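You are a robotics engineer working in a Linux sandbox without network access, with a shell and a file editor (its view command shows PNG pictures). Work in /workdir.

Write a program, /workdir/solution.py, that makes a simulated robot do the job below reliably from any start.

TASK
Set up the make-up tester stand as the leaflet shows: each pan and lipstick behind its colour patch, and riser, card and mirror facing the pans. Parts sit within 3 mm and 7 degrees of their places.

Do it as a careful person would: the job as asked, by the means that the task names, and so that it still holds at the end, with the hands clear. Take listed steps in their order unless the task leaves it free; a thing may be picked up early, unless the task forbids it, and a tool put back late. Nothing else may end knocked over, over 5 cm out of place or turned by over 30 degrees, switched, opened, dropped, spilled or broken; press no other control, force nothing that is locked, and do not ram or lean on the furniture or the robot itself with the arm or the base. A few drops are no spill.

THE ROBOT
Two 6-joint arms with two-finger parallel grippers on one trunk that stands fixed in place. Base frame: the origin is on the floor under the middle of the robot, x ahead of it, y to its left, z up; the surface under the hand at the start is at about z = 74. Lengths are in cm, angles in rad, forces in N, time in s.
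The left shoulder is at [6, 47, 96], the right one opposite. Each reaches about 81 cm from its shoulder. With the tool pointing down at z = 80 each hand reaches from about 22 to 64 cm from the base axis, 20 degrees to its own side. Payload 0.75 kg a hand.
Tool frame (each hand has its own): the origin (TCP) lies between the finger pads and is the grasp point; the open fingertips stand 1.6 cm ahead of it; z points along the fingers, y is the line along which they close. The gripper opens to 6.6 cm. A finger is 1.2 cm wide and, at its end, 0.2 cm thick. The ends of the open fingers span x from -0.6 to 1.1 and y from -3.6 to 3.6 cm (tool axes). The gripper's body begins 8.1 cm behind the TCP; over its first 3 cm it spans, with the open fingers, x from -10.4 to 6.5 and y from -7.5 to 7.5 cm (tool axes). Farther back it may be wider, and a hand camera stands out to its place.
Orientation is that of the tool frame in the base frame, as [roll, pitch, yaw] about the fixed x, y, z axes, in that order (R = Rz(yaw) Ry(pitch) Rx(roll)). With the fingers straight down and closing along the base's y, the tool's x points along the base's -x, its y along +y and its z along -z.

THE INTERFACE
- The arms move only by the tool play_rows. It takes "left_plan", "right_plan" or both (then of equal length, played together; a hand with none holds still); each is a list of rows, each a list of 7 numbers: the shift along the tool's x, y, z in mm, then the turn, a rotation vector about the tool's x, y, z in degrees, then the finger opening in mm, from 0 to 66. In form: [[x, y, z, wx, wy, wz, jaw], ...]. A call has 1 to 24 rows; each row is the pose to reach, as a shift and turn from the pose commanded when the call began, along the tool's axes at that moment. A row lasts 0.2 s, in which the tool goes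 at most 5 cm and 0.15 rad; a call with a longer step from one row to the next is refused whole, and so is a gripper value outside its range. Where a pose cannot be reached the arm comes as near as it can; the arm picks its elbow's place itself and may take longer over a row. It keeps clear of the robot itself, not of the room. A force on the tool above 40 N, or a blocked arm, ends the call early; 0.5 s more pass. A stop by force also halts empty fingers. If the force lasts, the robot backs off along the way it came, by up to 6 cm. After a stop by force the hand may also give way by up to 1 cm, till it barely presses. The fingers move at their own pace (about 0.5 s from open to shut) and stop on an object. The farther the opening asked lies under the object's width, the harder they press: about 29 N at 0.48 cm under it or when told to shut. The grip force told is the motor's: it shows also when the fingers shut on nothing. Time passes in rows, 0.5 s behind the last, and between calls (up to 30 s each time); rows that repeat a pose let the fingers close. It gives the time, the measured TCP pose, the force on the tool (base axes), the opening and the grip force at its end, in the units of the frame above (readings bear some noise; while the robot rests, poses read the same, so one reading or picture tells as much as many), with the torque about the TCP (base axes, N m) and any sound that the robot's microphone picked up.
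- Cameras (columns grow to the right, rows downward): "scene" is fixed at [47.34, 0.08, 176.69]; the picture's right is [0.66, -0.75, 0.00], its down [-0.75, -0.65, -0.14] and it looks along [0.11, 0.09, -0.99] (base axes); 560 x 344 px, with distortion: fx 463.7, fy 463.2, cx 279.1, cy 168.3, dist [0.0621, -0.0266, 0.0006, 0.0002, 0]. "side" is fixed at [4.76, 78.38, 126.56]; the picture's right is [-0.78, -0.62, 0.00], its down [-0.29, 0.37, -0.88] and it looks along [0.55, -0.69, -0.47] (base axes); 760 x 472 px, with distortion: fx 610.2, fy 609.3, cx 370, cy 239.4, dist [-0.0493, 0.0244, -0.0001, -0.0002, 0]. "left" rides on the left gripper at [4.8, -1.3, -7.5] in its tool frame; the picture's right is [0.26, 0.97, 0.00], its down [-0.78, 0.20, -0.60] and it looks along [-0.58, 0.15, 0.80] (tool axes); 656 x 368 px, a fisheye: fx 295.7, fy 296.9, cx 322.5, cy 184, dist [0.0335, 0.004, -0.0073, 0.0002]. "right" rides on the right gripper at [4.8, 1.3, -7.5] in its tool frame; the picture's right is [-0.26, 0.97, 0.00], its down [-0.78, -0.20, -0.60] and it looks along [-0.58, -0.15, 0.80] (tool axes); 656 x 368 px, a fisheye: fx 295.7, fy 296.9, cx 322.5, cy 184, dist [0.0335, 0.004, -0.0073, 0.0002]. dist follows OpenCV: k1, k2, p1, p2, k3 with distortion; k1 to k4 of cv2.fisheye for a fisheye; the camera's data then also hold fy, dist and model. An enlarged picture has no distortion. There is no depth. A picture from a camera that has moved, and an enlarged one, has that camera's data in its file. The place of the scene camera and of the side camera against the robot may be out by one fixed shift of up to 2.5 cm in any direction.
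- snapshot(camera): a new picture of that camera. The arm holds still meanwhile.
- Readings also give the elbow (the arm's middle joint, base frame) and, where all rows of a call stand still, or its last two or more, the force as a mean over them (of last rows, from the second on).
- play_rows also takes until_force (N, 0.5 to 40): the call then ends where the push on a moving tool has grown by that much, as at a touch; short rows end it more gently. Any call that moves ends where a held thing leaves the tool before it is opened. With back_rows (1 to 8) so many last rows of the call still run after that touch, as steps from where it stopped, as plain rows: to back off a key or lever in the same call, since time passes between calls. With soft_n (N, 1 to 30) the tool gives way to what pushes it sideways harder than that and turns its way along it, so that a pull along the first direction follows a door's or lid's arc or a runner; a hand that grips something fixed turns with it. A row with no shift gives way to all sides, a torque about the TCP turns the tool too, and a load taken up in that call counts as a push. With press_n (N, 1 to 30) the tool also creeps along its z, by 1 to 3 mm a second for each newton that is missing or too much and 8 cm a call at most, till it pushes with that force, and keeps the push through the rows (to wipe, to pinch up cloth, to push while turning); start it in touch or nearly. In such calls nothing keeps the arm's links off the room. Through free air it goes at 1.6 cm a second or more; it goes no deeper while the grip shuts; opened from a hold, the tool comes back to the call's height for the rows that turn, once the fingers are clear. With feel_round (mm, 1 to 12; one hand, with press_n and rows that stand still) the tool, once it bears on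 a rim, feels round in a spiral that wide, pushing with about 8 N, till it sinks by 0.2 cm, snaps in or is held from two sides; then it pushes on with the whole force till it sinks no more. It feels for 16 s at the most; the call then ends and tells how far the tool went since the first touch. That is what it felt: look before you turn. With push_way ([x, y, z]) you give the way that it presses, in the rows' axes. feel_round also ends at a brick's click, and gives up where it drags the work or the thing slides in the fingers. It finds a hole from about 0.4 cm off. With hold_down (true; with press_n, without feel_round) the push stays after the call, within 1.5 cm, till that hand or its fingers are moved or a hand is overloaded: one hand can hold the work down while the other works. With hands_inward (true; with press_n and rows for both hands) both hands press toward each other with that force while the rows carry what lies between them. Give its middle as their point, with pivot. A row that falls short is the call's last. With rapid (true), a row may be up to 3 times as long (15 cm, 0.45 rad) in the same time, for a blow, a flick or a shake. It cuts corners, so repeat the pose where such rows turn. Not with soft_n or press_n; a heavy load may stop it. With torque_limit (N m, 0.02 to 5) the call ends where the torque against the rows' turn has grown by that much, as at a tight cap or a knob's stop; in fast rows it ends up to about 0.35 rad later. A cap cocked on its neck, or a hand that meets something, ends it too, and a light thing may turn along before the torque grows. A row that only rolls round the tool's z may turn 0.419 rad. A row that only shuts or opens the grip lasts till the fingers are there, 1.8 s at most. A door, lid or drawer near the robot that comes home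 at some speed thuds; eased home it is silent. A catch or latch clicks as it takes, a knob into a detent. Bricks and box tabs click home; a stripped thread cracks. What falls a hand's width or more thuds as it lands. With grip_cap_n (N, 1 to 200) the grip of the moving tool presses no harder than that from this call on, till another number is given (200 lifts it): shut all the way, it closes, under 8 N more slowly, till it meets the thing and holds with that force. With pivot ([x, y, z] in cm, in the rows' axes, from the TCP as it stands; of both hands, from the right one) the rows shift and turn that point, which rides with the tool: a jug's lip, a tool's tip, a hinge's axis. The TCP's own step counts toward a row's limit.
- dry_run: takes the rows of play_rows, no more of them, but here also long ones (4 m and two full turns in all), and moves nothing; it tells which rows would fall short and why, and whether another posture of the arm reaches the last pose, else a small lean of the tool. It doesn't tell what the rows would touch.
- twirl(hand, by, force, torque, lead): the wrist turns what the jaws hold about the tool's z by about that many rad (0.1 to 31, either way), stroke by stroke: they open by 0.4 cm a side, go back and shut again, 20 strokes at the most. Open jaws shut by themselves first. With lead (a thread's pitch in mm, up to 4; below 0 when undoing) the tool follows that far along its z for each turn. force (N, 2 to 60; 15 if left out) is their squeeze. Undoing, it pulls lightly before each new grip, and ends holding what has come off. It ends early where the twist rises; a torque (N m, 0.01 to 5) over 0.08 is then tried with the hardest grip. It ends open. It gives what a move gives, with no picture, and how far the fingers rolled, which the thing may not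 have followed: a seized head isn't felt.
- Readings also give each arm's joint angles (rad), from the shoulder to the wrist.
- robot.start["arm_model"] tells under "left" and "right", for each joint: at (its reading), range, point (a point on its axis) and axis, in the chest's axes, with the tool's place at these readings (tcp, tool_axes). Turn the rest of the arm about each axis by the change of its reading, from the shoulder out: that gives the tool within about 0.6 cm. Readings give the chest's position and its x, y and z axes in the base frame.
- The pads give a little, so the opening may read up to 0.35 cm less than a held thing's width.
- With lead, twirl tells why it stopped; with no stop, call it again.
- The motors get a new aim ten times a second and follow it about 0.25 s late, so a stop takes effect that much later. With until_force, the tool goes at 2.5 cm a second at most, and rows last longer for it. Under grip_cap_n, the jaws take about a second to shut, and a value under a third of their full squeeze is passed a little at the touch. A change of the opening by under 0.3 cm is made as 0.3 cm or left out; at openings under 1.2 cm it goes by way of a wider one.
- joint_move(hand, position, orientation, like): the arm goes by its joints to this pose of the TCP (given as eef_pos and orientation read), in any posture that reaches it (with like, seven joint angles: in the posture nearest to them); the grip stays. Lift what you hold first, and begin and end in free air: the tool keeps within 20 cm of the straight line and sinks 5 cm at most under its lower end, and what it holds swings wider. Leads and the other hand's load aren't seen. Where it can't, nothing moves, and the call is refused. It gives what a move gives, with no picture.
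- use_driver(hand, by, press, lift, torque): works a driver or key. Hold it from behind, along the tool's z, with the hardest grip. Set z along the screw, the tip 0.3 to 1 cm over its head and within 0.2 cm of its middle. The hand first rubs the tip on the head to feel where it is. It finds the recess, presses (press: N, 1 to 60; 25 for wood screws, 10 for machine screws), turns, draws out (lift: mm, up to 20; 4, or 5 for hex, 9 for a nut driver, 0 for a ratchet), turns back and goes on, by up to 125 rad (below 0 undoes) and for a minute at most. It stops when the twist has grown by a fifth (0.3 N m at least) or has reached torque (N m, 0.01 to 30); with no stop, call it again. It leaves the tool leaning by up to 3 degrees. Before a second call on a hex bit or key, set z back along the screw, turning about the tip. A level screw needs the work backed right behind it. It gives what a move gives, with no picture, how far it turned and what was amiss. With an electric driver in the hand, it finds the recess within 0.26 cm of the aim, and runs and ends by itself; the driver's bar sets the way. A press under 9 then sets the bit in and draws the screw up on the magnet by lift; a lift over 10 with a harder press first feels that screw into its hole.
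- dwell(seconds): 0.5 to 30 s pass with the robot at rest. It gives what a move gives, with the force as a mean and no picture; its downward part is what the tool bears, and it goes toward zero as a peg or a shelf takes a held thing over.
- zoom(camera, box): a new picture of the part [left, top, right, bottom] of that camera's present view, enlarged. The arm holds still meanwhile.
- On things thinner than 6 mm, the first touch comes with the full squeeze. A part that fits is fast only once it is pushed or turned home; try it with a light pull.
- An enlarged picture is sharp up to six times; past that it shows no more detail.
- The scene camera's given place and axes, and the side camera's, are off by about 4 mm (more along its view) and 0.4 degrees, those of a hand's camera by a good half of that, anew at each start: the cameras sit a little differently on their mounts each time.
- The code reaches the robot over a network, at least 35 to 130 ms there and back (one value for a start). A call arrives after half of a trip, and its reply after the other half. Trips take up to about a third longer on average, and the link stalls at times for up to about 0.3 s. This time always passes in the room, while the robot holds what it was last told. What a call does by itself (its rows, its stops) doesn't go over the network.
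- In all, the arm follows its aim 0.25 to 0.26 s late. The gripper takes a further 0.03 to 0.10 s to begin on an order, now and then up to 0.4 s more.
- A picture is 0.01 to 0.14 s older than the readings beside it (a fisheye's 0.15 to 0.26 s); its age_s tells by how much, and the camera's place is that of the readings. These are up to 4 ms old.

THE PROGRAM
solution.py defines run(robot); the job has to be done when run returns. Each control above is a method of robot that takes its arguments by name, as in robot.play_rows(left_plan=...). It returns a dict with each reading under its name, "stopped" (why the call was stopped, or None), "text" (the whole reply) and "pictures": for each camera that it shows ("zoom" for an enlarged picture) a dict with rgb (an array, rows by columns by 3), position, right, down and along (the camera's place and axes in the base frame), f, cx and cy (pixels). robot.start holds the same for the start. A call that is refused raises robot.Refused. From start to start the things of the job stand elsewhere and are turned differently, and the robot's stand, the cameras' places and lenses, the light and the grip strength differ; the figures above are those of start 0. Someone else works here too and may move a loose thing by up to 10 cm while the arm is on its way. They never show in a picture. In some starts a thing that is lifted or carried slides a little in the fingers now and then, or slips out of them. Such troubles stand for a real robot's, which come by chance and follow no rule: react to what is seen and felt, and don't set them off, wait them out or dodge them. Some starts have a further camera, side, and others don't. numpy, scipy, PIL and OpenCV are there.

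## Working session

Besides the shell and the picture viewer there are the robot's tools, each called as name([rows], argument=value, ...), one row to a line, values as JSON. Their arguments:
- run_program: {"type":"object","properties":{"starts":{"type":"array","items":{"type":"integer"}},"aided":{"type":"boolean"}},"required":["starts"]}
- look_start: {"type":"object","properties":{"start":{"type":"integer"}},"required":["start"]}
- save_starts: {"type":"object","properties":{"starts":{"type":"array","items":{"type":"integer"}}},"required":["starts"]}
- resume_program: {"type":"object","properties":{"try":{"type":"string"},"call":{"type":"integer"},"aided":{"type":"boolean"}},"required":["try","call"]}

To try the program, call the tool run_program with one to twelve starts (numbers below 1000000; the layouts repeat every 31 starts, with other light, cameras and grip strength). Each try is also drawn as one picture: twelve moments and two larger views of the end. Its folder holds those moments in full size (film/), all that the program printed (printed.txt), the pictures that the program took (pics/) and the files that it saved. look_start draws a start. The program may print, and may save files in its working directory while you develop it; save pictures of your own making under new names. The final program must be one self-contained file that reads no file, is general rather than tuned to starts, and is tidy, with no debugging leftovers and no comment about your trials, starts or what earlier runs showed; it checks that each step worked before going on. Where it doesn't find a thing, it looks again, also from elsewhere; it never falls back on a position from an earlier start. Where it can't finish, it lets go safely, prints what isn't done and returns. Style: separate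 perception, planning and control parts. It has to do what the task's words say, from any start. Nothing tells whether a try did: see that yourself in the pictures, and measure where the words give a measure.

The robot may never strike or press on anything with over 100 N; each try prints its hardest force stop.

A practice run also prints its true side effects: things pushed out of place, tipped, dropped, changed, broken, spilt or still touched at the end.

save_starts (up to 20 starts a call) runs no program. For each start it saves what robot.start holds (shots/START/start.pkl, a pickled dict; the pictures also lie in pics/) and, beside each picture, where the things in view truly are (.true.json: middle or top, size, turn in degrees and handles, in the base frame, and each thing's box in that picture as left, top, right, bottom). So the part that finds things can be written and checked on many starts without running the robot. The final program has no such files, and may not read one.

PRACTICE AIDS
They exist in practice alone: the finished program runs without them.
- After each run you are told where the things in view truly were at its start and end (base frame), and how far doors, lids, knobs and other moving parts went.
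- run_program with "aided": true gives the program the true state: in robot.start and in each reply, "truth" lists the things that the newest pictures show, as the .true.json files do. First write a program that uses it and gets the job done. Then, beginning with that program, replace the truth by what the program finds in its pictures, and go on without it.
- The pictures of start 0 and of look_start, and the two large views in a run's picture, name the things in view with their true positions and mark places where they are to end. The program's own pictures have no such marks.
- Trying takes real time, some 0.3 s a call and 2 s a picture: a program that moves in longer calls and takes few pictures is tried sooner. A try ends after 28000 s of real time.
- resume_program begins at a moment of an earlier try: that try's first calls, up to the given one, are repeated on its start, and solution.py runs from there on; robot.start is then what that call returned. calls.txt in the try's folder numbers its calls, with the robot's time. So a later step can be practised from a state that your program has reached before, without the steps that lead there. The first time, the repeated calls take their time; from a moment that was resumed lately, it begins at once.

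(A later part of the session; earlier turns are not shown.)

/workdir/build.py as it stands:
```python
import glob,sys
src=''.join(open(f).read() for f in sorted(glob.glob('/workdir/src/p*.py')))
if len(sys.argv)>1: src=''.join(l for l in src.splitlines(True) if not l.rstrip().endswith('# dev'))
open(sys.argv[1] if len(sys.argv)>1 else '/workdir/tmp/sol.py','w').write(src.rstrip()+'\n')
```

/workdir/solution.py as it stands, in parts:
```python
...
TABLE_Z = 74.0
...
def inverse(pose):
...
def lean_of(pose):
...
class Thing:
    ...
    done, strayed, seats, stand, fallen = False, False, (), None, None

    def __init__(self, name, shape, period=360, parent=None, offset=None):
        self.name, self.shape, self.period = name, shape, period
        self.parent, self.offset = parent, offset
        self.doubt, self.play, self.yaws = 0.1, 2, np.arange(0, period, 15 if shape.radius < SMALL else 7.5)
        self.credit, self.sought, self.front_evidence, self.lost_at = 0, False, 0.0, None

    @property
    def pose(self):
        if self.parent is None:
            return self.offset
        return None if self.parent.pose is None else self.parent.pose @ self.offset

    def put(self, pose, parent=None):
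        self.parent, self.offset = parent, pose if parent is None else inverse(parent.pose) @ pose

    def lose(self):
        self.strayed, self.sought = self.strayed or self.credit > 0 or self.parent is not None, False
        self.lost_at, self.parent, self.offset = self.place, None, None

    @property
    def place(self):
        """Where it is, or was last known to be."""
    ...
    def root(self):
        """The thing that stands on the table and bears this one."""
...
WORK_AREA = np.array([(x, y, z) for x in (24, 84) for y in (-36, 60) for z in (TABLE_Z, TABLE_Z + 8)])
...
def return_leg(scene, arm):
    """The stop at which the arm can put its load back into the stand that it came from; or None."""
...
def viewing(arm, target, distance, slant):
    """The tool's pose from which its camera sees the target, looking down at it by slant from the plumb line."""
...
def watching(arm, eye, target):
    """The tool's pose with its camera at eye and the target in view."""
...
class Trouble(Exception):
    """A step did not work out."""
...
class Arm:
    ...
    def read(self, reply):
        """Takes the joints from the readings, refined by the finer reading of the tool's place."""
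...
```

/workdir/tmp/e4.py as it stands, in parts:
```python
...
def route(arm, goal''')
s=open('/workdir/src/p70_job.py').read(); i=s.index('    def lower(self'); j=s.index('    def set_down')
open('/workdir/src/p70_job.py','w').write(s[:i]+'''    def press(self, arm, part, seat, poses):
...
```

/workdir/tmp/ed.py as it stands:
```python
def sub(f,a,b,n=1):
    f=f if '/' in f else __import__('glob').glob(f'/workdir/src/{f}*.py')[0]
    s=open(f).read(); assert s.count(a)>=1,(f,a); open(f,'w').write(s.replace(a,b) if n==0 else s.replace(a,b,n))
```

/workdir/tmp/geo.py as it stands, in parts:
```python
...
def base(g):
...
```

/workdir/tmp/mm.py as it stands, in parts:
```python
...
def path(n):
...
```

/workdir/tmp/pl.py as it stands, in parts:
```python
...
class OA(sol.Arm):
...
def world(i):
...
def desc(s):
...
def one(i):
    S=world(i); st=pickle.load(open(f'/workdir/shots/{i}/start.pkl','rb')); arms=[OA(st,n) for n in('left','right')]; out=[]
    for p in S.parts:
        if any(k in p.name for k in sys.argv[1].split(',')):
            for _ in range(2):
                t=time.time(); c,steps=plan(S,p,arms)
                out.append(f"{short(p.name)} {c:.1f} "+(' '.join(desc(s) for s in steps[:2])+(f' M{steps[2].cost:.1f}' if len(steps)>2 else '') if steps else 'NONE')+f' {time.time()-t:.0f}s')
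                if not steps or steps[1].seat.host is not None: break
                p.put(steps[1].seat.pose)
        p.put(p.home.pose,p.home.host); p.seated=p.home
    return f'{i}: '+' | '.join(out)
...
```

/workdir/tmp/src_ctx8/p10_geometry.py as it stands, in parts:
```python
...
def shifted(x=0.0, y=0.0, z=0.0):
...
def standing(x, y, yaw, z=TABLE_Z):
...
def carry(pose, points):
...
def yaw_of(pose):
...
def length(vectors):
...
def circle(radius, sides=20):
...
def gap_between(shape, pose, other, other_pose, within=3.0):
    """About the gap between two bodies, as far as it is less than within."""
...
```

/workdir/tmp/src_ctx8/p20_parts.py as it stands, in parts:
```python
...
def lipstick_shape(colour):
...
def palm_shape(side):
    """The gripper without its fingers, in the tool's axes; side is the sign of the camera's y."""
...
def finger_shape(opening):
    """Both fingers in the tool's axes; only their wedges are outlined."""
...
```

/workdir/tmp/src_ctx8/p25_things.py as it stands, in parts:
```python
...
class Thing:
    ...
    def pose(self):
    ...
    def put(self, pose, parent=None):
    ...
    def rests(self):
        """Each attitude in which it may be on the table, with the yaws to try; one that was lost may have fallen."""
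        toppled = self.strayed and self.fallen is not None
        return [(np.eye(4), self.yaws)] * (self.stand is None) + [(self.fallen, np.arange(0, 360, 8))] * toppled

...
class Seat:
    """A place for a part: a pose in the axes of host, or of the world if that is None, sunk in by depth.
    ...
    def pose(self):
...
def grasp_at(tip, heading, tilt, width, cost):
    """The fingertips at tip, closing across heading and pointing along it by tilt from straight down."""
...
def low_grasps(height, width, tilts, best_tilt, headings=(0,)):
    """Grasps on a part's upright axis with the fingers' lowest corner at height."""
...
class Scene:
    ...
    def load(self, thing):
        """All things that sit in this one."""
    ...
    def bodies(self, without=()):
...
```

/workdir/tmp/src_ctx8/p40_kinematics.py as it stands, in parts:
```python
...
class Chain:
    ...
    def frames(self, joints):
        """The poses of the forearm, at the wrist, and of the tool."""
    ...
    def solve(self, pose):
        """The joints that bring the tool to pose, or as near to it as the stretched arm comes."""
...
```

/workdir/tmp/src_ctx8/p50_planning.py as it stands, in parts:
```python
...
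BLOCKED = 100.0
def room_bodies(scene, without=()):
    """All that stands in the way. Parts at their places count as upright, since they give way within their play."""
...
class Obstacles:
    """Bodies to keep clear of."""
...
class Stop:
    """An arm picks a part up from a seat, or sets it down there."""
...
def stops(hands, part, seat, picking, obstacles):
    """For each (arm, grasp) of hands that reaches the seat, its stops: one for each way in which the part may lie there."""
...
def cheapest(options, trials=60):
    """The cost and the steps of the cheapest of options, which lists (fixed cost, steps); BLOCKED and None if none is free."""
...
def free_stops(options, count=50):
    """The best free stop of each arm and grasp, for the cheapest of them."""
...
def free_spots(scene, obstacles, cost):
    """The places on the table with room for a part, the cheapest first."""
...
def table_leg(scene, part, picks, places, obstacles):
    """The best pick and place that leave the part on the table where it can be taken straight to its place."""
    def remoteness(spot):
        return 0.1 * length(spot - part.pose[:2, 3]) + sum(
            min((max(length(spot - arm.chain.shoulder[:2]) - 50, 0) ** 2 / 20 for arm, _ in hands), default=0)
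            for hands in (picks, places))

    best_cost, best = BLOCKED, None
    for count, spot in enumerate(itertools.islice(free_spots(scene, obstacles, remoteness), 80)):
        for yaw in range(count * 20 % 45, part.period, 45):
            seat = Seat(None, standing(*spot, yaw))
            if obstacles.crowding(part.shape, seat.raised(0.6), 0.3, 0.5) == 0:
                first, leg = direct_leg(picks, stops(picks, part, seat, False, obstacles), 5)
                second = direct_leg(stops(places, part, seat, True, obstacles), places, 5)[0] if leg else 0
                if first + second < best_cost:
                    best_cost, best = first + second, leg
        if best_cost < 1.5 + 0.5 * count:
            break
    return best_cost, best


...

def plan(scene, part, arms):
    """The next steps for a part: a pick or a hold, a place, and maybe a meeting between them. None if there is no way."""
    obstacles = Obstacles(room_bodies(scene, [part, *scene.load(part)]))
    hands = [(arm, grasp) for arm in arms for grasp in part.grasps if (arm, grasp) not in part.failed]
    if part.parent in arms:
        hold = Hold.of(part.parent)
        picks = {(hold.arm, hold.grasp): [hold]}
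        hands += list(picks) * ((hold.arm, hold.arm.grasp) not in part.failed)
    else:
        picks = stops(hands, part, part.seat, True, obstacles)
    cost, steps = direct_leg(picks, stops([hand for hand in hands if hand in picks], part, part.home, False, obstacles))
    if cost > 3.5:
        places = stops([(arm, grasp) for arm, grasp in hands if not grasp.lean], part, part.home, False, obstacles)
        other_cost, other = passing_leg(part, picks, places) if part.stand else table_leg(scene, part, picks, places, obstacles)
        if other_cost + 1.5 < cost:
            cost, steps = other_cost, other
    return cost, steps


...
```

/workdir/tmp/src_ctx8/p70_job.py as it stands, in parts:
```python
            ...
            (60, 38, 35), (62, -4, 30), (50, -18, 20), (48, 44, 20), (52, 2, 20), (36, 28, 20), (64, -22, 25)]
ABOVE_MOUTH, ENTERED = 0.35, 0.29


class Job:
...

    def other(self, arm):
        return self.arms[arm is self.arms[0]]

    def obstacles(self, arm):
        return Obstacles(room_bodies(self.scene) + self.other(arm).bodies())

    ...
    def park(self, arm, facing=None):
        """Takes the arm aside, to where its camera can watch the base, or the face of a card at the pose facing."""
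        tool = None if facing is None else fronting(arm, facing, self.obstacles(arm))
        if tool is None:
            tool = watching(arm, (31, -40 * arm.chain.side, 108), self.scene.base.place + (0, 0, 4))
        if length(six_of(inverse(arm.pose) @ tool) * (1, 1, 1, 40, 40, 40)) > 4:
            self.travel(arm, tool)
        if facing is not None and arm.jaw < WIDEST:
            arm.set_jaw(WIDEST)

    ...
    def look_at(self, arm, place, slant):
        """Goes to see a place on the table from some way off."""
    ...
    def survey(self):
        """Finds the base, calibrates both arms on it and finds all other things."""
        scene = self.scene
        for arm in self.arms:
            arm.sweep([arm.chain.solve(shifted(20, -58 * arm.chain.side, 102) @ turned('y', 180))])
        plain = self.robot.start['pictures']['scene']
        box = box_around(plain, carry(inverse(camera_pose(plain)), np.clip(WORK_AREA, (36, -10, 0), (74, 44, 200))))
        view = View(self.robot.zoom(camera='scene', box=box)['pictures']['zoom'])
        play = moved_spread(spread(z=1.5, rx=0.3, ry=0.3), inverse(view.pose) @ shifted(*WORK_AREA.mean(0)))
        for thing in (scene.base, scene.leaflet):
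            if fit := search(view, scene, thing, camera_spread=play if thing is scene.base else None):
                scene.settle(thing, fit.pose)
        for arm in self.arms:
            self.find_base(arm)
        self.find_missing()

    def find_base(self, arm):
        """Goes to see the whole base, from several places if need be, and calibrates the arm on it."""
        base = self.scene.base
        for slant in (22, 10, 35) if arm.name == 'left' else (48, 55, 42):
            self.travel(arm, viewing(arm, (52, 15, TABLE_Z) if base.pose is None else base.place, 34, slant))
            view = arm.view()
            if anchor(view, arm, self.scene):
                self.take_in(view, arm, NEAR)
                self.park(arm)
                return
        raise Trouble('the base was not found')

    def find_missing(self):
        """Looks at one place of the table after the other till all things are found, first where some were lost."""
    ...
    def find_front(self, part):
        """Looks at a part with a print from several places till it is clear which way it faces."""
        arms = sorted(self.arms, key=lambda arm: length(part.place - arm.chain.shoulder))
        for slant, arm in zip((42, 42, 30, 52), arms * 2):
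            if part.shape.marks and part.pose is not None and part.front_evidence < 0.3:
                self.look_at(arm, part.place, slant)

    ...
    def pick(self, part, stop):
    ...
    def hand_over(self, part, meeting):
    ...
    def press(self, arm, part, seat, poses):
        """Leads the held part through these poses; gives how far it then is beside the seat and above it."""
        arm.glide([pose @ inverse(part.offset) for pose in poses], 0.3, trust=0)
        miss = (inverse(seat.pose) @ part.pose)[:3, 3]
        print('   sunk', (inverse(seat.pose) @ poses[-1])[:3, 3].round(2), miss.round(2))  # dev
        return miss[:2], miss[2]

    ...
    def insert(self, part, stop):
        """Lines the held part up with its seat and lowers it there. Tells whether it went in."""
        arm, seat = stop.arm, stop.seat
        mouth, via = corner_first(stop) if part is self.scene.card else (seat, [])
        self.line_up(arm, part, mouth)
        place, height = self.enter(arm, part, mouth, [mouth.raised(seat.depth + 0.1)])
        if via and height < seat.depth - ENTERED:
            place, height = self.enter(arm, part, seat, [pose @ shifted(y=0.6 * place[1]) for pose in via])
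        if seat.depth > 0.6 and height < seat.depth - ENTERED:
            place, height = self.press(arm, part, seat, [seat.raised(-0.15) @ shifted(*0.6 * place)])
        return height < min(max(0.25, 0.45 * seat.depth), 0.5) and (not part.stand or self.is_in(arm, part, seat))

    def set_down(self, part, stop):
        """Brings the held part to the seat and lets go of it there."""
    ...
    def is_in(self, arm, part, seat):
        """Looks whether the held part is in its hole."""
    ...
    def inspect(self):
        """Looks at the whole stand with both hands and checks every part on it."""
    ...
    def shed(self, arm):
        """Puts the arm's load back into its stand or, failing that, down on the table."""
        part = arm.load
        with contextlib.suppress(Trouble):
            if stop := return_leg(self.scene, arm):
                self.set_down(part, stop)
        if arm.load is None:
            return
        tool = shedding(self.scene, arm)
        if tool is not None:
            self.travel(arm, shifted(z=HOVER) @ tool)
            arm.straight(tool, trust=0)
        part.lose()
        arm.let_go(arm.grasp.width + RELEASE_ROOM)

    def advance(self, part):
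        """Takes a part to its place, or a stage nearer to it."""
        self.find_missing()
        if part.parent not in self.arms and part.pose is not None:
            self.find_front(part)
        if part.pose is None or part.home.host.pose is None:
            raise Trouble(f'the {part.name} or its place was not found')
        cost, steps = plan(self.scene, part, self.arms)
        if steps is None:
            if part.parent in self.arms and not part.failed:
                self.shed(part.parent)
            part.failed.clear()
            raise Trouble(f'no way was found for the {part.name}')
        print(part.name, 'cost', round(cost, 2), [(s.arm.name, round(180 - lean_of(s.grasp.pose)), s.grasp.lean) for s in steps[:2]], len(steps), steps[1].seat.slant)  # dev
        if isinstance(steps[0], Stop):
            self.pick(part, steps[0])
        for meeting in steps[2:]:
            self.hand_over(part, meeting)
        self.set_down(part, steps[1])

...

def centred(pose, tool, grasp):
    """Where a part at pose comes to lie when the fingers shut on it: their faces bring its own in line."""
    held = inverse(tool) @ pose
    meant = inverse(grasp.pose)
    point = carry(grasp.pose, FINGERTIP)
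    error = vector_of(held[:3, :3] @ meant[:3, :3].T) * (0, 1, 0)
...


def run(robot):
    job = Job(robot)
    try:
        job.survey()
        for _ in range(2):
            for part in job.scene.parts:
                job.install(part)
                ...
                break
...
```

```bash
cd /workdir && python3 - <<'E'
import sys; sys.path.insert(0,'tmp')
from ed import sub
sub('p25','''def low_grasps(height, width, tilts, best_tilt, headings=(0,)):
    """Grasps on a part's upright axis with the fingers' lowest corner at height."""
    return [grasp_at((0, 0, height + 0.5 * abs(math.sin(math.radians(tilt)))), heading, tilt, width,
                     abs(tilt - best_tilt) / 40 + 0.5 * (tilt < 0)) for heading in headings for tilt in tilts]
''','''def low_grasps(height, width, tilts, best_tilt, headings=(0,), cost=0.0):
    """Grasps on a part's upright axis with the fingers' lowest corner at height."""
    return [grasp_at((0, 0, height + 0.5 * abs(math.sin(math.radians(tilt)))), heading, tilt, width,
                     cost + abs(tilt - best_tilt) / 40 + 0.5 * (tilt < 0)) for heading in headings for tilt in tilts]


def lipstick_grasps():
    """By the flats of its case or, where there is no room for that, from any side by its round collar."""
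    return low_grasps(2.3, 1.86, range(-40, 61, 5), 25) + low_grasps(4.5, 1.47, range(0, 71, 10), 25, range(0, 90, 15), 2.5)
''')
sub('p25',"lipstick_shape(colour), 90, low_grasps(2.3, 1.86, range(-40, 61, 5), 25),","lipstick_shape(colour), 90, lipstick_grasps(),")
E
python3 build.py; python3 tmp/t12.py | grep pick; python3 tmp/pl.py lipstick 9 17 25 0
```

```text
   pick {'r:in:fing:big brush': 27, 'r:in:palm:big brush': 1, 'r:in:fing:slim brush': 4}
   pick {'r:in:fing:big brush': 25, 'r:in:fing:slim brush': 10, 'r:in:palm:mirror': 6, 'r:in:palm:big brush': 1}
   pick {'l:in:fing:card': 15, 'l:in:palm:card': 17, 'l:in:fing:red lipstick': 8, 'l:in:palm:orange lipstick': 4, 'l:in:fing:riser': 2, 'l:in:palm:riser': 2, 'l:in:palm:base': 1, 'l:ok': 1, 'l:in:fing:orange lipstick': 1, 'r:in:fing:big brush': 30, 'r:in:palm:card': 25, 'r:in:fing:red lipstick': 13, 'r:ok': 19, 'r:in:palm:big brush': 4, 'r:in:palm:orange lipstick': 7, 'r:in:palm:mirror': 3, 'r:in:fing:orange lipstick': 2, 'r:in:palm:slim brush': 3, 'r:in:fing:card': 3, 'r:in:palm:rose lipstick': 3}
9: purpleL 0.9 l(0,3 t40 c0.5) l(0,3 t40 c0.1) 0s | orangeL 0.2 l(0,3 t30 c0.0) l(0,3 t30 c0.1) 0s | roseL 0.8 r(0,3 t40 c0.0) r(0,3 t40 c0.2) 1s | roseL 0.2 l(0,3 t30 c0.0) l(0,3 t30 c0.1) 0s | redL 100.0 NONE 6s
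17: purpleL 2.0 l(0,3 t40 c1.6) l(0,3 t40 c0.0) 0s | orangeL 0.7 l(0,3 t25 c0.5) l(0,3 t25 c0.2) 0s | roseL 100.0 NONE 6s | redL 0.2 l(0,3 t30 c0.0) l(0,3 t30 c0.1) 0s
25: purpleL 4.1 l(0,5 t20 c1.4) l(0,5 t20 c0.0) 3s | orangeL 2.1 l(0,2 t10 c0.6) l(0,2 t10 c1.2) 0s | roseL 4.6 l(0,5 t30 c0.9) l(0,5 t30 c1.2) 7s | redL 0.5 r(0,3 t30 c0.0) r(0,3 t30 c0.3) 0s
0: purpleL 0.1 l(0,3 t25 c0.0) l(0,3 t25 c0.1) 0s | orangeL 0.3 l(0,3 t30 c0.1) l(0,3 t30 c0.1) 0s | roseL 0.8 r(0,3 t25 c0.4) r(0,3 t25 c0.2) 1s | roseL 0.2 l(0,3 t30 c0.0) l(0,3 t30 c0.1) 0s | redL 0.3 l(0,3 t30 c0.1) l(0,3 t30 c0.1) 0s
```

```bash
cd /workdir && cat > tmp/t13.py <<'E'
from pl import *
for i,name in ((9,'red lipstick'),(17,'rose lipstick')):
    S=world(i); st=pickle.load(open(f'/workdir/shots/{i}/start.pkl','rb')); arms=[OA(st,n) for n in('left','right')]
    for p in S.parts:
        if p.name==name: break
        p.put(p.home.pose,p.home.host); p.seated=p.home
    NM={id(t.shape):t.name for t in S.things}; B=room_bodies(S,[p]); ob=Obstacles(B); res=[]
    for arm in arms:
      for h,w,heads in ((4.6,1.47,np.arange(-180,180,5)),(2.9,1.86,yaw_of(p.pose)+np.arange(0,360,90))):
        for head in heads:
          for tilt in range(-70,81,5):
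            g=low_grasps(h,w,[tilt],25,[head-yaw_of(p.pose)])[0]; s=Stop(arm,g,p.seat,True,ob)
            if s.strain>=BLOCKED: continue
            gaps=[]
            for tool,op in zip(s.tools,(w+1.2,w,w+1.2)):
                f,t=arm.calibration.frames(arm.calibration.solve(tool))
                gaps+=[(gap_between(sh,t,*b,3),NM.get(id(b[0]),'room')) for sh in (finger_shape(round(op,1)),palm_shape(arm.chain.side)) for b in B]
            res.append((round(min(gaps)[0],2),min(gaps)[1],arm.name,h,round(head),tilt,round(s.strain,2)))
    print(i); [print('  ',r) for r in sorted(res,reverse=True)[:10]]
E
python3 tmp/t13.py
```

```text
9
   (np.float64(-0.28), 'big brush', 'right', 4.6, 20, 80, np.float64(0.49))
   (np.float64(-0.5), 'big brush', 'right', 4.6, 20, 75, np.float64(0.28))
   (np.float64(-0.52), 'big brush', 'right', 4.6, 20, 70, np.float64(0.17))
   (np.float64(-0.53), 'mirror', 'right', 4.6, 25, 80, np.float64(0.95))
   (np.float64(-0.58), 'big brush', 'right', 4.6, 20, 65, np.float64(0.12))
   (np.float64(-0.62), 'big brush', 'right', 4.6, -155, -25, np.float64(0.87))
   (np.float64(-0.63), 'big brush', 'right', 4.6, 15, 80, np.float64(0.45))
   (np.float64(-0.64), 'slim brush', 'right', 4.6, -160, -60, np.float64(0.22))
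   (np.float64(-0.64), 'big brush', 'right', 4.6, 70, 35, np.float64(0.87))
   (np.float64(-0.77), 'mirror', 'right', 4.6, 25, 75, np.float64(0.72))
17
   (np.float64(0.04), 'big brush', 'right', 4.6, 0, 80, np.float64(0.64))
   (np.float64(-0.04), 'slim brush', 'right', 4.6, -100, -35, np.float64(0.87))
   (np.float64(-0.05), 'mirror', 'right', 4.6, 55, 25, np.float64(0.72))
   (np.float64(-0.07), 'big brush', 'right', 4.6, 0, 75, np.float64(0.48))
   (np.float64(-0.13), 'big brush', 'right', 4.6, 0, 70, np.float64(0.36))
   (np.float64(-0.18), 'mirror', 'right', 4.6, 60, 25, np.float64(0.9))
   (np.float64(-0.24), 'mirror', 'right', 4.6, 80, 40, np.float64(0.74))
   (np.float64(-0.29), 'slim brush', 'right', 4.6, -105, -30, np.float64(0.87))
   (np.float64(-0.31), 'slim brush', 'right', 4.6, 75, 40, np.float64(0.49))
   (np.float64(-0.34), 'slim brush', 'right', 4.6, 75, 35, np.float64(0.67))
```

```bash
cd /workdir && grep -n "def gap_between" -A22 src/p10*.py; cat > tmp/t13.py <<'E'
from pl import *
for i,name in ((9,'red lipstick'),(17,'rose lipstick')):
    S=world(i); st=pickle.load(open(f'/workdir/shots/{i}/start.pkl','rb')); arms=[OA(st,n) for n in('left','right')]
    for p in S.parts:
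        if p.name==name: break
        p.put(p.home.pose,p.home.host); p.seated=p.home
    NM={id(t.shape):t.name for t in S.things}; B=room_bodies(S,[p]); ob=Obstacles(B); res=[]
    for arm in arms:
      for h,w,heads in ((4.7,1.47,np.arange(-180,180,5)),):
        for head in heads:
          for tilt in np.arange(-60,66,2.5):
            g=low_grasps(h,w,[tilt],25,[head-yaw_of(p.pose)])[0]; s=Stop(arm,g,p.seat,True,ob)
            if s.strain>=BLOCKED: continue
            gaps=[]
            for k,(tool,op) in enumerate(zip(s.tools,(w+1.0,w,w+1.0))):
                f,t=arm.calibration.frames(arm.calibration.solve(tool))
                gaps+=[(gap_between(sh,t,*b,3),NM.get(id(b[0]),'room'),k,nm) for nm,sh in (('fing',finger_shape(round(op,1))),('palm',palm_shape(arm.chain.side))) for b in B]
            res.append((round(float(min(gaps)[0]),2),min(gaps)[1:],arm.name,h,round(head),float(tilt),round(float(s.strain),2)))
    print(i); [print('  ',r) for r in sorted(res,reverse=True)[:8]]
E
python3 tmp/t13.py
```

```text
209:def gap_between(shape, pose, other, other_pose, within=3.0):
210-    """About the gap between two bodies, as far as it is less than within."""
211-    relative = inverse(other_pose) @ pose
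212-    middle = carry(relative, shape.middle[None])
213-    if length(middle[0] - other.middle) > shape.radius + other.radius + within \
214-            or other.distance(middle) > shape.radius + within:
215-        return within
216-    gap = min(within, other.distance(carry(relative, shape.probes)))
217-    if gap < other.radius:
218-        gap = min(gap, shape.distance(carry(inverse(relative), other.probes)))
219-    return gap
220-
221-
9
   (-0.54, ('big brush', 0, 'fing'), 'right', 4.7, 70, 37.5, 0.69)
   (-0.54, ('big brush', 0, 'fing'), 'right', 4.7, 70, 35.0, 0.86)
   (-0.56, ('big brush', 0, 'palm'), 'right', 4.7, -155, -25.0, 0.87)
   (-0.58, ('big brush', 1, 'fing'), 'right', 4.7, 20, 65.0, 0.12)
   (-0.6, ('big brush', 0, 'palm'), 'right', 4.7, 35, 27.5, 0.72)
   (-0.6, ('big brush', 0, 'palm'), 'right', 4.7, 25, 27.5, 0.79)
   (-0.61, ('big brush', 0, 'palm'), 'right', 4.7, 30, 27.5, 0.74)
   (-0.61, ('big brush', 0, 'palm'), 'right', 4.7, 20, 27.5, 0.9)
17
   (0.06, ('slim brush', 0, 'palm'), 'right', 4.7, 80, 37.5, 0.84)
   (0.04, ('slim brush', 0, 'palm'), 'right', 4.7, -100, -35.0, 0.86)
   (-0.01, ('mirror', 0, 'palm'), 'right', 4.7, 55, 25.0, 0.72)
   (-0.14, ('mirror', 0, 'palm'), 'right', 4.7, 60, 25.0, 0.91)
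   (-0.17, ('mirror', 0, 'palm'), 'right', 4.7, -100, -37.5, 0.75)
   (-0.18, ('mirror', 0, 'palm'), 'right', 4.7, 80, 40.0, 0.73)
   (-0.2, ('slim brush', 0, 'palm'), 'right', 4.7, -105, -30.0, 0.86)
   (-0.24, ('slim brush', 0, 'palm'), 'right', 4.7, 75, 40.0, 0.48)
```

```bash
cd /workdir && sed -i 's/range(0, 90, 15), 2.5)/range(0, 90, 15), 4)/' src/p25_things.py && python3 build.py && cat > tmp/t13.py <<'E'
from pl import *
for i,name in ((9,'red lipstick'),(17,'rose lipstick')):
    S=world(i); st=pickle.load(open(f'/workdir/shots/{i}/start.pkl','rb')); arms=[OA(st,n) for n in('left','right')]
    for p in S.parts:
        if p.name==name: break
        p.put(p.home.pose,p.home.host); p.seated=p.home
    h=S.things[2]; start=h.pose
    for step in circle(3.7,8):
        h.put(shifted(*step)@start); ob=Obstacles(room_bodies(S,[p])); t=time.time()
        Z=stops([(a,g) for a in arms for g in p.grasps],p,p.seat,True,ob)
        c,s=cheapest([(x.grasp.cost,(x,)) for v in Z.values() for x in v],10)
        gap=min(gap_between(h.shape,h.pose,*b) for b in S.bodies([h,*S.load(h)]))
        print(i,step.round(1),round(c,1),s and desc(s[0]),f'gap {gap:.1f} {time.time()-t:.1f}s')
E
python3 tmp/t13.py
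```

```text
9 [3.7 0. ] 100.0 None gap -0.5 0.3s
9 [2.6 2.6] 6.8 r(0,5 t70 c1.7) gap -0.0 0.3s
9 [0.  3.7] 100.0 None gap 2.0 0.2s
9 [-2.6  2.6] 100.0 None gap 3.0 0.2s
9 [-3.7  0. ] 100.0 None gap 3.0 0.2s
9 [-2.6 -2.6] 6.1 r(0,5 t30 c2.0) gap 3.0 0.2s
9 [-0.  -3.7] 6.4 r(0,5 t60 c1.5) gap 3.0 0.2s
9 [ 2.6 -2.6] 5.5 r(0,5 t60 c0.7) gap 1.8 0.2s
17 [3.7 0. ] 6.5 r(0,5 t70 c1.3) gap 0.1 0.3s
17 [2.6 2.6] 100.0 None gap 1.0 0.2s
17 [0.  3.7] 100.0 None gap 3.0 0.2s
17 [-2.6  2.6] 6.6 r(0,5 t40 c2.3) gap 3.0 0.2s
17 [-3.7  0. ] 6.0 r(0,5 t30 c1.9) gap 3.0 0.2s
17 [-2.6 -2.6] 7.3 r(0,5 t40 c2.9) gap 3.0 0.3s
17 [-0.  -3.7] 100.0 None gap 3.0 0.3s
17 [ 2.6 -2.6] 100.0 None gap 1.1 0.3s
```

```bash
cd /workdir && python3 - <<'E'
import sys; sys.path.insert(0,'tmp')
from ed import sub
sub('p25','''        """Each attitude in which it may be on the table, with the yaws to try; one that was lost may have fallen."""
        toppled = self.strayed and self.fallen is not None
''','''        """Each attitude in which it may be on the table, with the yaws to try; one that was lost may have fallen."""
        toppled = self.fallen is not None and (self.strayed or self.stand is not None)
''')
sub('p50','''    best_cost, best = BLOCKED, None
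    for count, spot in enumerate(itertools.islice(free_spots(scene, obstacles, remoteness), 80)):
        for yaw in range(count * 20 % 45, part.period, 45):
            seat = Seat(None, standing(*spot, yaw))
''','''    best_cost, best, rest = BLOCKED, None, part.rests[0][0]
    rest = shifted(*-carry(rest, part.shape.middle)[:2]) @ rest
    for count, spot in enumerate(itertools.islice(free_spots(scene, obstacles, remoteness), 80)):
        for yaw in range(count * 20 % 45, 360 if part.stand else part.period, 45):
            seat = Seat(None, standing(*spot, yaw) @ rest)
''')
sub('p50','''def plan(scene, part, arms):
''','''def hands_for(part, arms):
    return [(arm, grasp) for arm in arms for grasp in part.grasps if (arm, grasp) not in part.failed]


def clearing_leg(scene, part, arms):
    """If a neighbour leaves no room to pick the part up: that neighbour, and the steps that put it aside on the table."""
    def is_free(without):
        return bool(free_stops(stops(hands_for(part, arms), part, part.seat, True, Obstacles(room_bodies(scene, without)))))

    loose = [other for other in scene.parts if other in scene.standing([part]) and other.rests and not other.done]
    for other in [] if is_free([part]) else sorted(loose, key=lambda other: length(other.place - part.place))[:3]:
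        if is_free([part, other]):
            hands, obstacles = hands_for(other, arms), Obstacles(room_bodies(scene, [other]))
            picks, places = (stops(hands, other, seat, seat is not other.home, obstacles) for seat in (other.seat, other.home))
            return other, table_leg(scene, other, picks, places, obstacles)[1]
    return None, None


def plan(scene, part, arms):
''')
sub('p50',"    hands = [(arm, grasp) for arm in arms for grasp in part.grasps if (arm, grasp) not in part.failed]\n    if part.parent in arms:","    hands = hands_for(part, arms)\n    if part.parent in arms:")
E
python3 build.py && cat > tmp/t13.py <<'E'
from pl import *
for i,name in ((9,'red lipstick'),(17,'rose lipstick')):
    S=world(i); st=pickle.load(open(f'/workdir/shots/{i}/start.pkl','rb')); arms=[OA(st,n) for n in('left','right')]
    for p in S.parts:
        if p.name==name: break
        p.put(p.home.pose,p.home.host); p.seated=p.home
    t=time.time(); o,steps=clearing_leg(S,p,arms); print(i,o and o.name,steps and [desc(s) for s in steps],steps and steps[1].seat.pose.round(2)[:3],f'{time.time()-t:.0f}s')
    if steps:
        o.put(steps[1].seat.pose)
        for q in S.parts:
            for _ in range(2*(not q.done)):
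                c,s=plan(S,q,arms); print('  ',q.name,round(c,1),s and [desc(x) for x in s[:2]],s and len(s))
                if not s or s[1].seat.host is not None: break
                q.put(s[1].seat.pose)
            q.put(q.home.pose,q.home.host); q.seated=q.home
E
python3 tmp/t13.py
```

```text
9 big brush ['r(0,5 t48 c0.0)', 'r(0,5 t48 c0.2)'] [[ -0.06  -0.    -1.    52.94]
 [  0.    -1.     0.   -16.  ]
 [ -1.    -0.     0.06  74.6 ]] 4s
   red lipstick 5.5 ['r(0,5 t30 c1.2)', 'r(0,5 t30 c0.0)'] 2
   red lipstick 0.2 ['l(0,3 t30 c0.0)', 'l(0,3 t30 c0.1)'] 2
   mirror 2.7 ['r(1,10 t45 c0.0)', 'l(0,6 t63 c0.4)'] 3
   big brush 0.4 ['r(0,5 t54 c0.0)', 'r(0,5 t54 c0.2)'] 2
   slim brush 0.1 ['r(0,5 t42 c0.0)', 'r(0,5 t42 c0.1)'] 2
17 big brush ['l(0,6 t54 c1.3)', 'l(0,6 t54 c0.0)'] [[ 0.   -1.    0.   41.5 ]
 [ 0.06  0.    1.    5.06]
 [-1.   -0.    0.06 74.6 ]] 7s
   rose lipstick 6.0 ['r(0,5 t30 c1.7)', 'r(0,5 t30 c0.0)'] 2
   rose lipstick 0.2 ['l(0,3 t30 c0.0)', 'l(0,3 t30 c0.1)'] 2
   red lipstick 0.2 ['l(0,3 t30 c0.0)', 'l(0,3 t30 c0.1)'] 2
   mirror 2.5 ['r(1,10 t75 c0.0)', 'l(0,5 t56 c0.2)'] 3
   big brush 0.3 ['l(0,5 t48 c0.2)', 'l(0,5 t48 c0.0)'] 2
   slim brush 0.1 ['r(0,5 t42 c0.0)', 'r(0,5 t42 c0.1)'] 2
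```

```bash
cd /workdir && python3 - <<'E'
import sys; sys.path.insert(0,'tmp')
from ed import sub
sub('p70','''        miss = (inverse(seat.pose) @ part.pose)[:3, 3]
        print('   sunk\'''','''        miss = (inverse(seat.pose) @ part.pose if seat.depth else part.pose - seat.pose)[:3, 3]
        print('   sunk\'''')
sub('p70',"and (not part.stand or self.is_in(arm, part, seat))","and (not (part.stand and seat.depth) or self.is_in(arm, part, seat))")
s=open('src/p70_job.py').read()
a=s.index("    def advance(self, part):"); b=s.index("def centred(")
s=s[:a]+'''    def empty_hands(self, keep=None):
        for arm in self.arms:
            if arm.load not in (None, keep):
                self.shed(arm)

    def next_leg(self, part):
        """What to move next for the sake of a part, which may be a neighbour in its way, and the steps of that."""
        cost, steps = plan(self.scene, part, self.arms)
        print(part.name, 'cost', round(cost, 2), steps and [(s.arm.name, round(180 - lean_of(s.grasp.pose)), s.grasp.lean, s.grasp.width) for s in steps[:2]], steps and (len(steps), steps[1].seat.slant))  # dev
        if steps:
            return part, steps
        if part.parent not in self.arms:
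            neighbour, steps = clearing_leg(self.scene, part, self.arms)
            if steps:
                return neighbour, steps
            self.look_at(self.nearest(part)[0], part.place, 35)
        elif not part.failed:
            self.shed(part.parent)
        part.failed.clear()
        raise Trouble(f'no way was found for the {part.name}')

    def advance(self, part):
        """Takes a part to its place, or a stage nearer to it."""
        self.empty_hands(keep=part)
        self.find_missing()
        if part.parent not in self.arms and part.pose is not None:
            self.find_front(part)
        if part.pose is None or part.home.host.pose is None:
            raise Trouble(f'the {part.name} or its place was not found')
        moved, steps = self.next_leg(part)
        if isinstance(steps[0], Stop):
            self.pick(moved, steps[0])
        for meeting in steps[2:]:
            self.hand_over(moved, meeting)
        self.set_down(moved, steps[1])

    def install(self, part):
        """Tries several times to get a part to its place."""
        part.root.sought = False
        for _ in range(ATTEMPTS):
            if part.done or part.home.host in self.scene.parts and not part.home.host.done:
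                return
            with self.attempt():
                self.advance(part)

    @contextlib.contextmanager
    def attempt(self):
        """Reports a step that does not work out, and goes on after it."""
        try:
            yield
        except (Trouble, self.robot.Refused) as trouble:
            print(f'Trouble: {trouble}.')

    def assemble(self):
        """Goes through the leaflet, and again for what is not in place after that."""
        for _ in range(ROUNDS):
            with self.attempt():
                if not all(arm.anchored for arm in self.arms):
                    self.survey()
                for part in self.scene.parts:
                    self.install(part)
                self.empty_hands()
                self.inspect()
                if all(part.done for part in self.scene.parts):
                    return
        for step in (self.shed, self.park) * bool(self.scene.base.place is not None):
            for arm in self.arms:
                with self.attempt():
                    step(arm)


'''+s[b:]
a=s.index("def run(robot):")
s=s[:a]+'''def run(robot):
    job = Job(robot)
    job.assemble()
    undone = [part.name for part in job.scene.parts if not part.done]
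    print(f"Not in place: {', '.join(undone)}." if undone else 'All parts are in place.')
'''
open('src/p70_job.py','w').write(s)
sub('p70',"ABOVE_MOUTH, ENTERED = 0.35, 0.29\n","ABOVE_MOUTH, ENTERED = 0.35, 0.29\nATTEMPTS, ROUNDS = 10, 3\n")
sub('p70','''    def obstacles(self, arm):
''','''    def nearest(self, part):
        return sorted(self.arms, key=lambda arm: length(part.place - arm.chain.shoulder))

    def obstacles(self, arm):
''')
sub('p70','''        arms = sorted(self.arms, key=lambda arm: length(part.place - arm.chain.shoulder))
        for slant, arm in zip((42, 42, 30, 52), arms * 2):
''','''        for slant, arm in zip((42, 42, 30, 52), self.nearest(part) * 2):
''')
sub('p70','''        """Puts the arm's load back into its stand or, failing that, down on the table."""
        part = arm.load
        with contextlib.suppress(Trouble):
            if stop := return_leg(self.scene, arm):
''','''        """Puts what the arm holds back into its stand or, failing that, down on the table."""
        part = arm.load
        with self.attempt():
            if part and (stop := return_leg(self.scene, arm)):
''')
sub('p70','''        for step in (self.shed, self.park) * bool(self.scene.base.place is not None):
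            for arm in self.arms:
                with self.attempt():
                    step(arm)
''','''        for arm in self.arms:
            with self.attempt():
                self.shed(arm)
                self.park(arm)
''')
sub('p70','''        if tool is None:
            tool = watching(arm, (31, -40 * arm.chain.side, 108), self.scene.base.place + (0, 0, 4))
''','''        if tool is None:
            tool = watching(arm, (31, -40 * arm.chain.side, 108), np.add(self.middle, (0, 0, 4)))
''')
sub('p70',"viewing(arm, (52, 15, TABLE_Z) if base.pose is None else base.place, 34, slant))","viewing(arm, self.middle, 34, slant))")
sub('p70','''        base = self.scene.base
        for slant in (22, 10, 35)''','''        for slant in (22, 10, 35)''')
sub('p70','''    def other(self, arm):
''','''    @property
    def middle(self):
        """The base's place or, till that is known, the middle of the work area."""
        return (*WORK_AREA.mean(0)[:2], TABLE_Z) if self.scene.base.pose is None else self.scene.base.place

    def other(self, arm):
''')
E
python3 build.py && cp tmp/full.py solution.py && python3 -c "
import sys; sys.path.insert(0,'tmp'); import sol; print(sol.WORK_AREA.mean(0))"; cat > tmp/short.json <<'E'
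{"*":{"parts":["riser","card"]},
"71":{"parts":["riser","card","red lipstick","big brush"]},
"79":{"parts":["riser","card","rose lipstick","big brush"]}}
E
cp tmp/short.py solution.py
```

```text
[54. 12. 78.]
```

run_program(starts=[71,79])

```text
start 71: the program ran to its end; ended at 598 s after 285 calls; force stops 0; side effects: none; picture: runs/026_start71/film.png
truly, at the start (base frame, cm): white tester base middle [56.8, 13.0, 76.1], turned -91.0 degrees; black lipstick riser middle [41.2, 16.1, 75.4], turned -72.0 degrees; blue eyeshadow pan middle [39.8, 32.4, 74.7], turned -93.0 degrees; grey eyeshadow pan middle [51.5, 45.5, 74.7], turned -96.0 degrees; brown eyeshadow pan middle [45.3, 29.6, 74.7], turned -71.0 degrees; pink eyeshadow pan middle [40.1, 38.7, 74.7], turned -64.0 degrees; orange eyeshadow pan middle [51.4, 29.3, 74.7], turned -116.0 degrees; green eyeshadow pan middle [57.1, 32.8, 74.7], turned -76.0 degrees; gold eyeshadow pan middle [62.6, 29.8, 74.7], turned -85.0 degrees; purple eyeshadow pan middle [60.2, 43.4, 74.7], turned -176.0 degrees; orange tester lipstick middle [41.8, 0.9, 77.7], turned 14.0 degrees; purple tester lipstick middle [41.9, -13.7, 77.7], turned 34.0 degrees; red tester lipstick middle [62.2, -7.2, 77.7], turned -111.0 degrees; pink tester lipstick middle [50.4, -11.6, 77.7], turned -88.0 degrees; big blusher brush middle [56.4, -9.8, 80.9], turned -89.0 degrees; slim eyeshadow brush middle [56.5, -14.3, 80.7], turned -89.0 degrees
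truly, at the end (base frame, cm): white tester base middle [56.9, 13.0, 76.1], turned -91.0 degrees; black lipstick riser middle [60.5, 16.4, 77.0], turned -91.0 degrees; blue eyeshadow pan middle [39.8, 32.4, 74.7], turned -93.0 degrees; grey eyeshadow pan middle [51.5, 45.5, 74.7], turned -96.0 degrees; brown eyeshadow pan middle [45.3, 29.6, 74.7], turned -71.0 degrees; pink eyeshadow pan middle [40.1, 38.7, 74.7], turned -64.0 degrees; orange eyeshadow pan middle [51.4, 29.3, 74.7], turned -116.0 degrees; green eyeshadow pan middle [57.1, 32.8, 74.7], turned -76.0 degrees; gold eyeshadow pan middle [62.6, 29.8, 74.7], turned -85.0 degrees; purple eyeshadow pan middle [60.2, 43.4, 74.7], turned -176.0 degrees; orange tester lipstick middle [41.8, 0.9, 77.7], turned 14.0 degrees; purple tester lipstick middle [41.9, -13.7, 77.7], turned 34.0 degrees; red tester lipstick middle [60.6, 22.3, 80.6], turned -91.0 degrees; pink tester lipstick middle [50.4, -11.6, 77.7], turned -88.0 degrees; big blusher brush middle [51.9, 6.2, 82.1], turned -126.0 degrees; slim eyeshadow brush middle [56.5, -14.3, 80.7], turned -89.0 degrees
285 calls 706s Trouble: the card has slid in the fingers. | Trouble: the fingers missed the red lipstick. | Trouble: the fingers missed the red lipstick. | Trouble: the fingers missed the red lipstick. | Trouble: the fingers missed the red lipstick. | Trouble: the fingers missed the red lipstick. | undone []

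start 79: the program ran to its end; ended at 869 s after 304 calls; force stops 0; side effects: none; picture: runs/026_start79/film.png
truly, at the start (base frame, cm): white tester base middle [55.9, 14.1, 76.1], turned -91.0 degrees; black lipstick riser middle [41.2, 13.7, 75.4], turned -96.0 degrees; blue eyeshadow pan middle [39.9, 30.3, 74.7], turned -109.0 degrees; grey eyeshadow pan middle [54.9, 44.9, 74.7], turned -103.0 degrees; brown eyeshadow pan middle [48.0, 30.9, 74.7], turned -99.0 degrees; pink eyeshadow pan middle [48.4, 37.9, 74.7], turned -66.0 degrees; orange eyeshadow pan middle [54.9, 30.5, 74.7], turned -104.0 degrees; green eyeshadow pan middle [42.4, 35.7, 74.7], turned -109.0 degrees; gold eyeshadow pan middle [62.8, 29.7, 74.7], turned -100.0 degrees; purple eyeshadow pan middle [60.0, 38.6, 74.7], turned 71.0 degrees; orange tester lipstick middle [40.6, -6.5, 77.7], turned -77.0 degrees; purple tester lipstick middle [56.4, -3.1, 77.7], turned 26.0 degrees; red tester lipstick middle [44.6, -0.3, 77.7], turned -108.0 degrees; pink tester lipstick middle [61.7, -8.9, 77.7], turned -69.0 degrees; big blusher brush middle [54.7, -8.7, 80.9], turned -90.0 degrees; slim eyeshadow brush middle [54.7, -13.2, 80.7], turned -90.0 degrees
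truly, at the end (base frame, cm): white tester base middle [55.9, 14.1, 76.1], turned -91.0 degrees; black lipstick riser middle [59.4, 17.5, 77.0], turned -91.0 degrees; blue eyeshadow pan middle [39.9, 30.3, 74.7], turned -109.0 degrees; grey eyeshadow pan middle [54.9, 44.9, 74.7], turned -103.0 degrees; brown eyeshadow pan middle [48.0, 30.9, 74.7], turned -99.0 degrees; pink eyeshadow pan middle [48.4, 37.9, 74.7], turned -66.0 degrees; orange eyeshadow pan middle [54.9, 30.5, 74.7], turned -104.0 degrees; green eyeshadow pan middle [42.4, 35.7, 74.7], turned -109.0 degrees; gold eyeshadow pan middle [62.8, 29.7, 74.7], turned -100.0 degrees; purple eyeshadow pan middle [60.0, 38.6, 74.7], turned 71.0 degrees; orange tester lipstick middle [40.6, -6.5, 77.7], turned -77.0 degrees; purple tester lipstick middle [56.4, -3.1, 77.7], turned 26.0 degrees; red tester lipstick middle [44.6, -0.3, 77.7], turned -108.0 degrees; pink tester lipstick middle [40.1, 25.2, 77.7], turned -44.0 degrees; big blusher brush middle [50.9, 7.4, 82.1], turned -146.0 degrees; slim eyeshadow brush middle [54.7, -13.1, 80.7], turned -91.0 degrees
304 calls 1189s Trouble: the base was not found. | Trouble: the base was not found. | Trouble: the base was not found. | Trouble: the base was not found. | Trouble: the base was not found. | Trouble: the base was not found. | Trouble: the base was not found. | Trouble: the base was not found. | undone ['rose lipstick']
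```

```bash
cd /workdir && sed -n '/== red/,$p' runs/026_start71/log.txt | grep -v "^   sunk\|^   miss" | cut -c1-150 | head -42; python3 - <<'E'
import sys; sys.path.insert(0,'/workdir/tmp')
from off import *
M=load('/workdir/runs/026_start71/moves.pkl'); print([(m['n'],round(m['width'],2)) for m in M if m['load']=='red lipstick'][:3])
E
grep -n "play_rows" runs/026_start71/calls.txt | sed -n '95,97p' | cut -c1-200
```

```text
== red lipstick call 152
red lipstick cost 100.0 None None
  look 157 l 0.14cm 0.2d leaflet:0.0/1.0/30 mirror:0.3/0.3/54 0.3s
  look 159 l 0.02cm 0.1d  0.3s
  look 166 l 0.12cm 0.1d base:1.0/1.0/89 0.1s
  part [166] 0.72/0.95/194 [-0.    0.04 -0.  ] [ 0.5 -0.5 -0. ]
red lipstick cost 5.57 [('right', 30, 0.0, 1.47), ('right', 30, 0.0, 1.47)] (2, 0)
  look 175 r 0.24cm 0.5d base:0.8/0.9/244 leaflet:0.0/0.8/49 slim brush:0.4/0.5/131 0.3s
  look 177 r 0.08cm 0.1d base:0.6/0.9/119 0.3s
Trouble: the fingers missed the red lipstick.
red lipstick cost 6.31 [('right', 30, 0.0, 1.47), ('right', 30, 0.0, 1.47)] (2, 0)
  look 185 r 0.07cm 0.3d base:0.8/0.9/249 leaflet:0.0/0.7/51 0.3s
  look 187 r 0.04cm 0.2d base:0.6/0.8/131 leaflet:0.0/0.7/32 0.2s
  look 192 r 0.16cm 0.4d base:0.8/1.0/167 0.4s
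  part [192] 0.40/0.75/193 [0.01 0.1  0.02] [ 1.3 -0.7  0.2]
red lipstick cost 0.2 [('left', 25, 0.0, 1.86), ('left', 25, 0.0, 1.86)] (2, 0)
  look 201 l 0.05cm 0.2d base:0.9/0.9/218 mirror:0.2/0.7/274 0.4s
  look 203 l 0.08cm 0.1d base:0.9/1.0/112 mirror:0.3/0.5/263 0.5s
Trouble: the fingers missed the red lipstick.
red lipstick cost 0.23 [('left', 30, 0.0, 1.86), ('left', 30, 0.0, 1.86)] (2, 0)
  look 209 l 0.05cm 0.0d base:0.9/0.9/227 mirror:0.2/0.6/272 0.4s
  look 211 l 0.04cm 0.2d base:0.9/0.9/129 mirror:0.3/0.0/245 0.4s
Trouble: the fingers missed the red lipstick.
red lipstick cost 0.51 [('left', 35, 0.0, 1.86), ('left', 35, 0.0, 1.86)] (2, 0)
  look 218 l 0.01cm 0.1d base:0.9/0.9/242 mirror:0.2/0.4/267 0.5s
  look 220 l 0.03cm 0.1d base:1.0/1.0/135 mirror:0.3/0.0/238 0.4s
Trouble: the fingers missed the red lipstick.
red lipstick cost 0.6 [('left', 20, 0.0, 1.86), ('left', 20, 0.0, 1.86)] (2, 0)
  look 226 l 0.06cm 0.1d base:0.9/0.9/228 mirror:0.3/0.6/279 0.5s
  look 228 l 0.10cm 0.1d base:0.9/1.0/107 mirror:0.3/0.6/160 0.4s
Trouble: the fingers missed the red lipstick.
red lipstick cost 1.1 [('left', 15, 0.0, 1.86), ('left', 15, 0.0, 1.86)] (2, 0)
  look 234 l 0.02cm 0.0d base:0.9/0.9/248 mirror:0.3/0.6/280 0.3s
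  look 236 l 0.10cm 0.1d base:0.8/1.0/86 purpleL:0.7/0.0/34 0.4s
  look 242 l 0.06cm 0.3d base:0.9/1.0/135 0.5s
  look 243 r 0.17cm 0.5d base:0.8/1.0/116 0.6s
  part [242, 243] 0.65/0.72/243 [-0.28  0.01  0.16] [ 0.8 -0.9  0.3]
  look 247 l 0.05cm 0.1d base:1.0/1.0/76 0.4s
  look 248 r 0.03cm 0.0d base:0.7/1.0/214 0.6s
  part [247, 248] 0.64/0.84/243 [ 0.01 -0.   -0.02] [-0.   0.1  0.2]
  look 253 l 0.06cm 0.2d base:0.9/1.0/245 0.4s
  look 254 r 0.08cm 0.1d base:0.8/0.9/301 0.6s
[(190, 1.37), (191, 1.37), (193, 1.37)]
143:143 326.9 s play_rows
144:144 329.1 s play_rows
145:145 333.9 s play_rows
```

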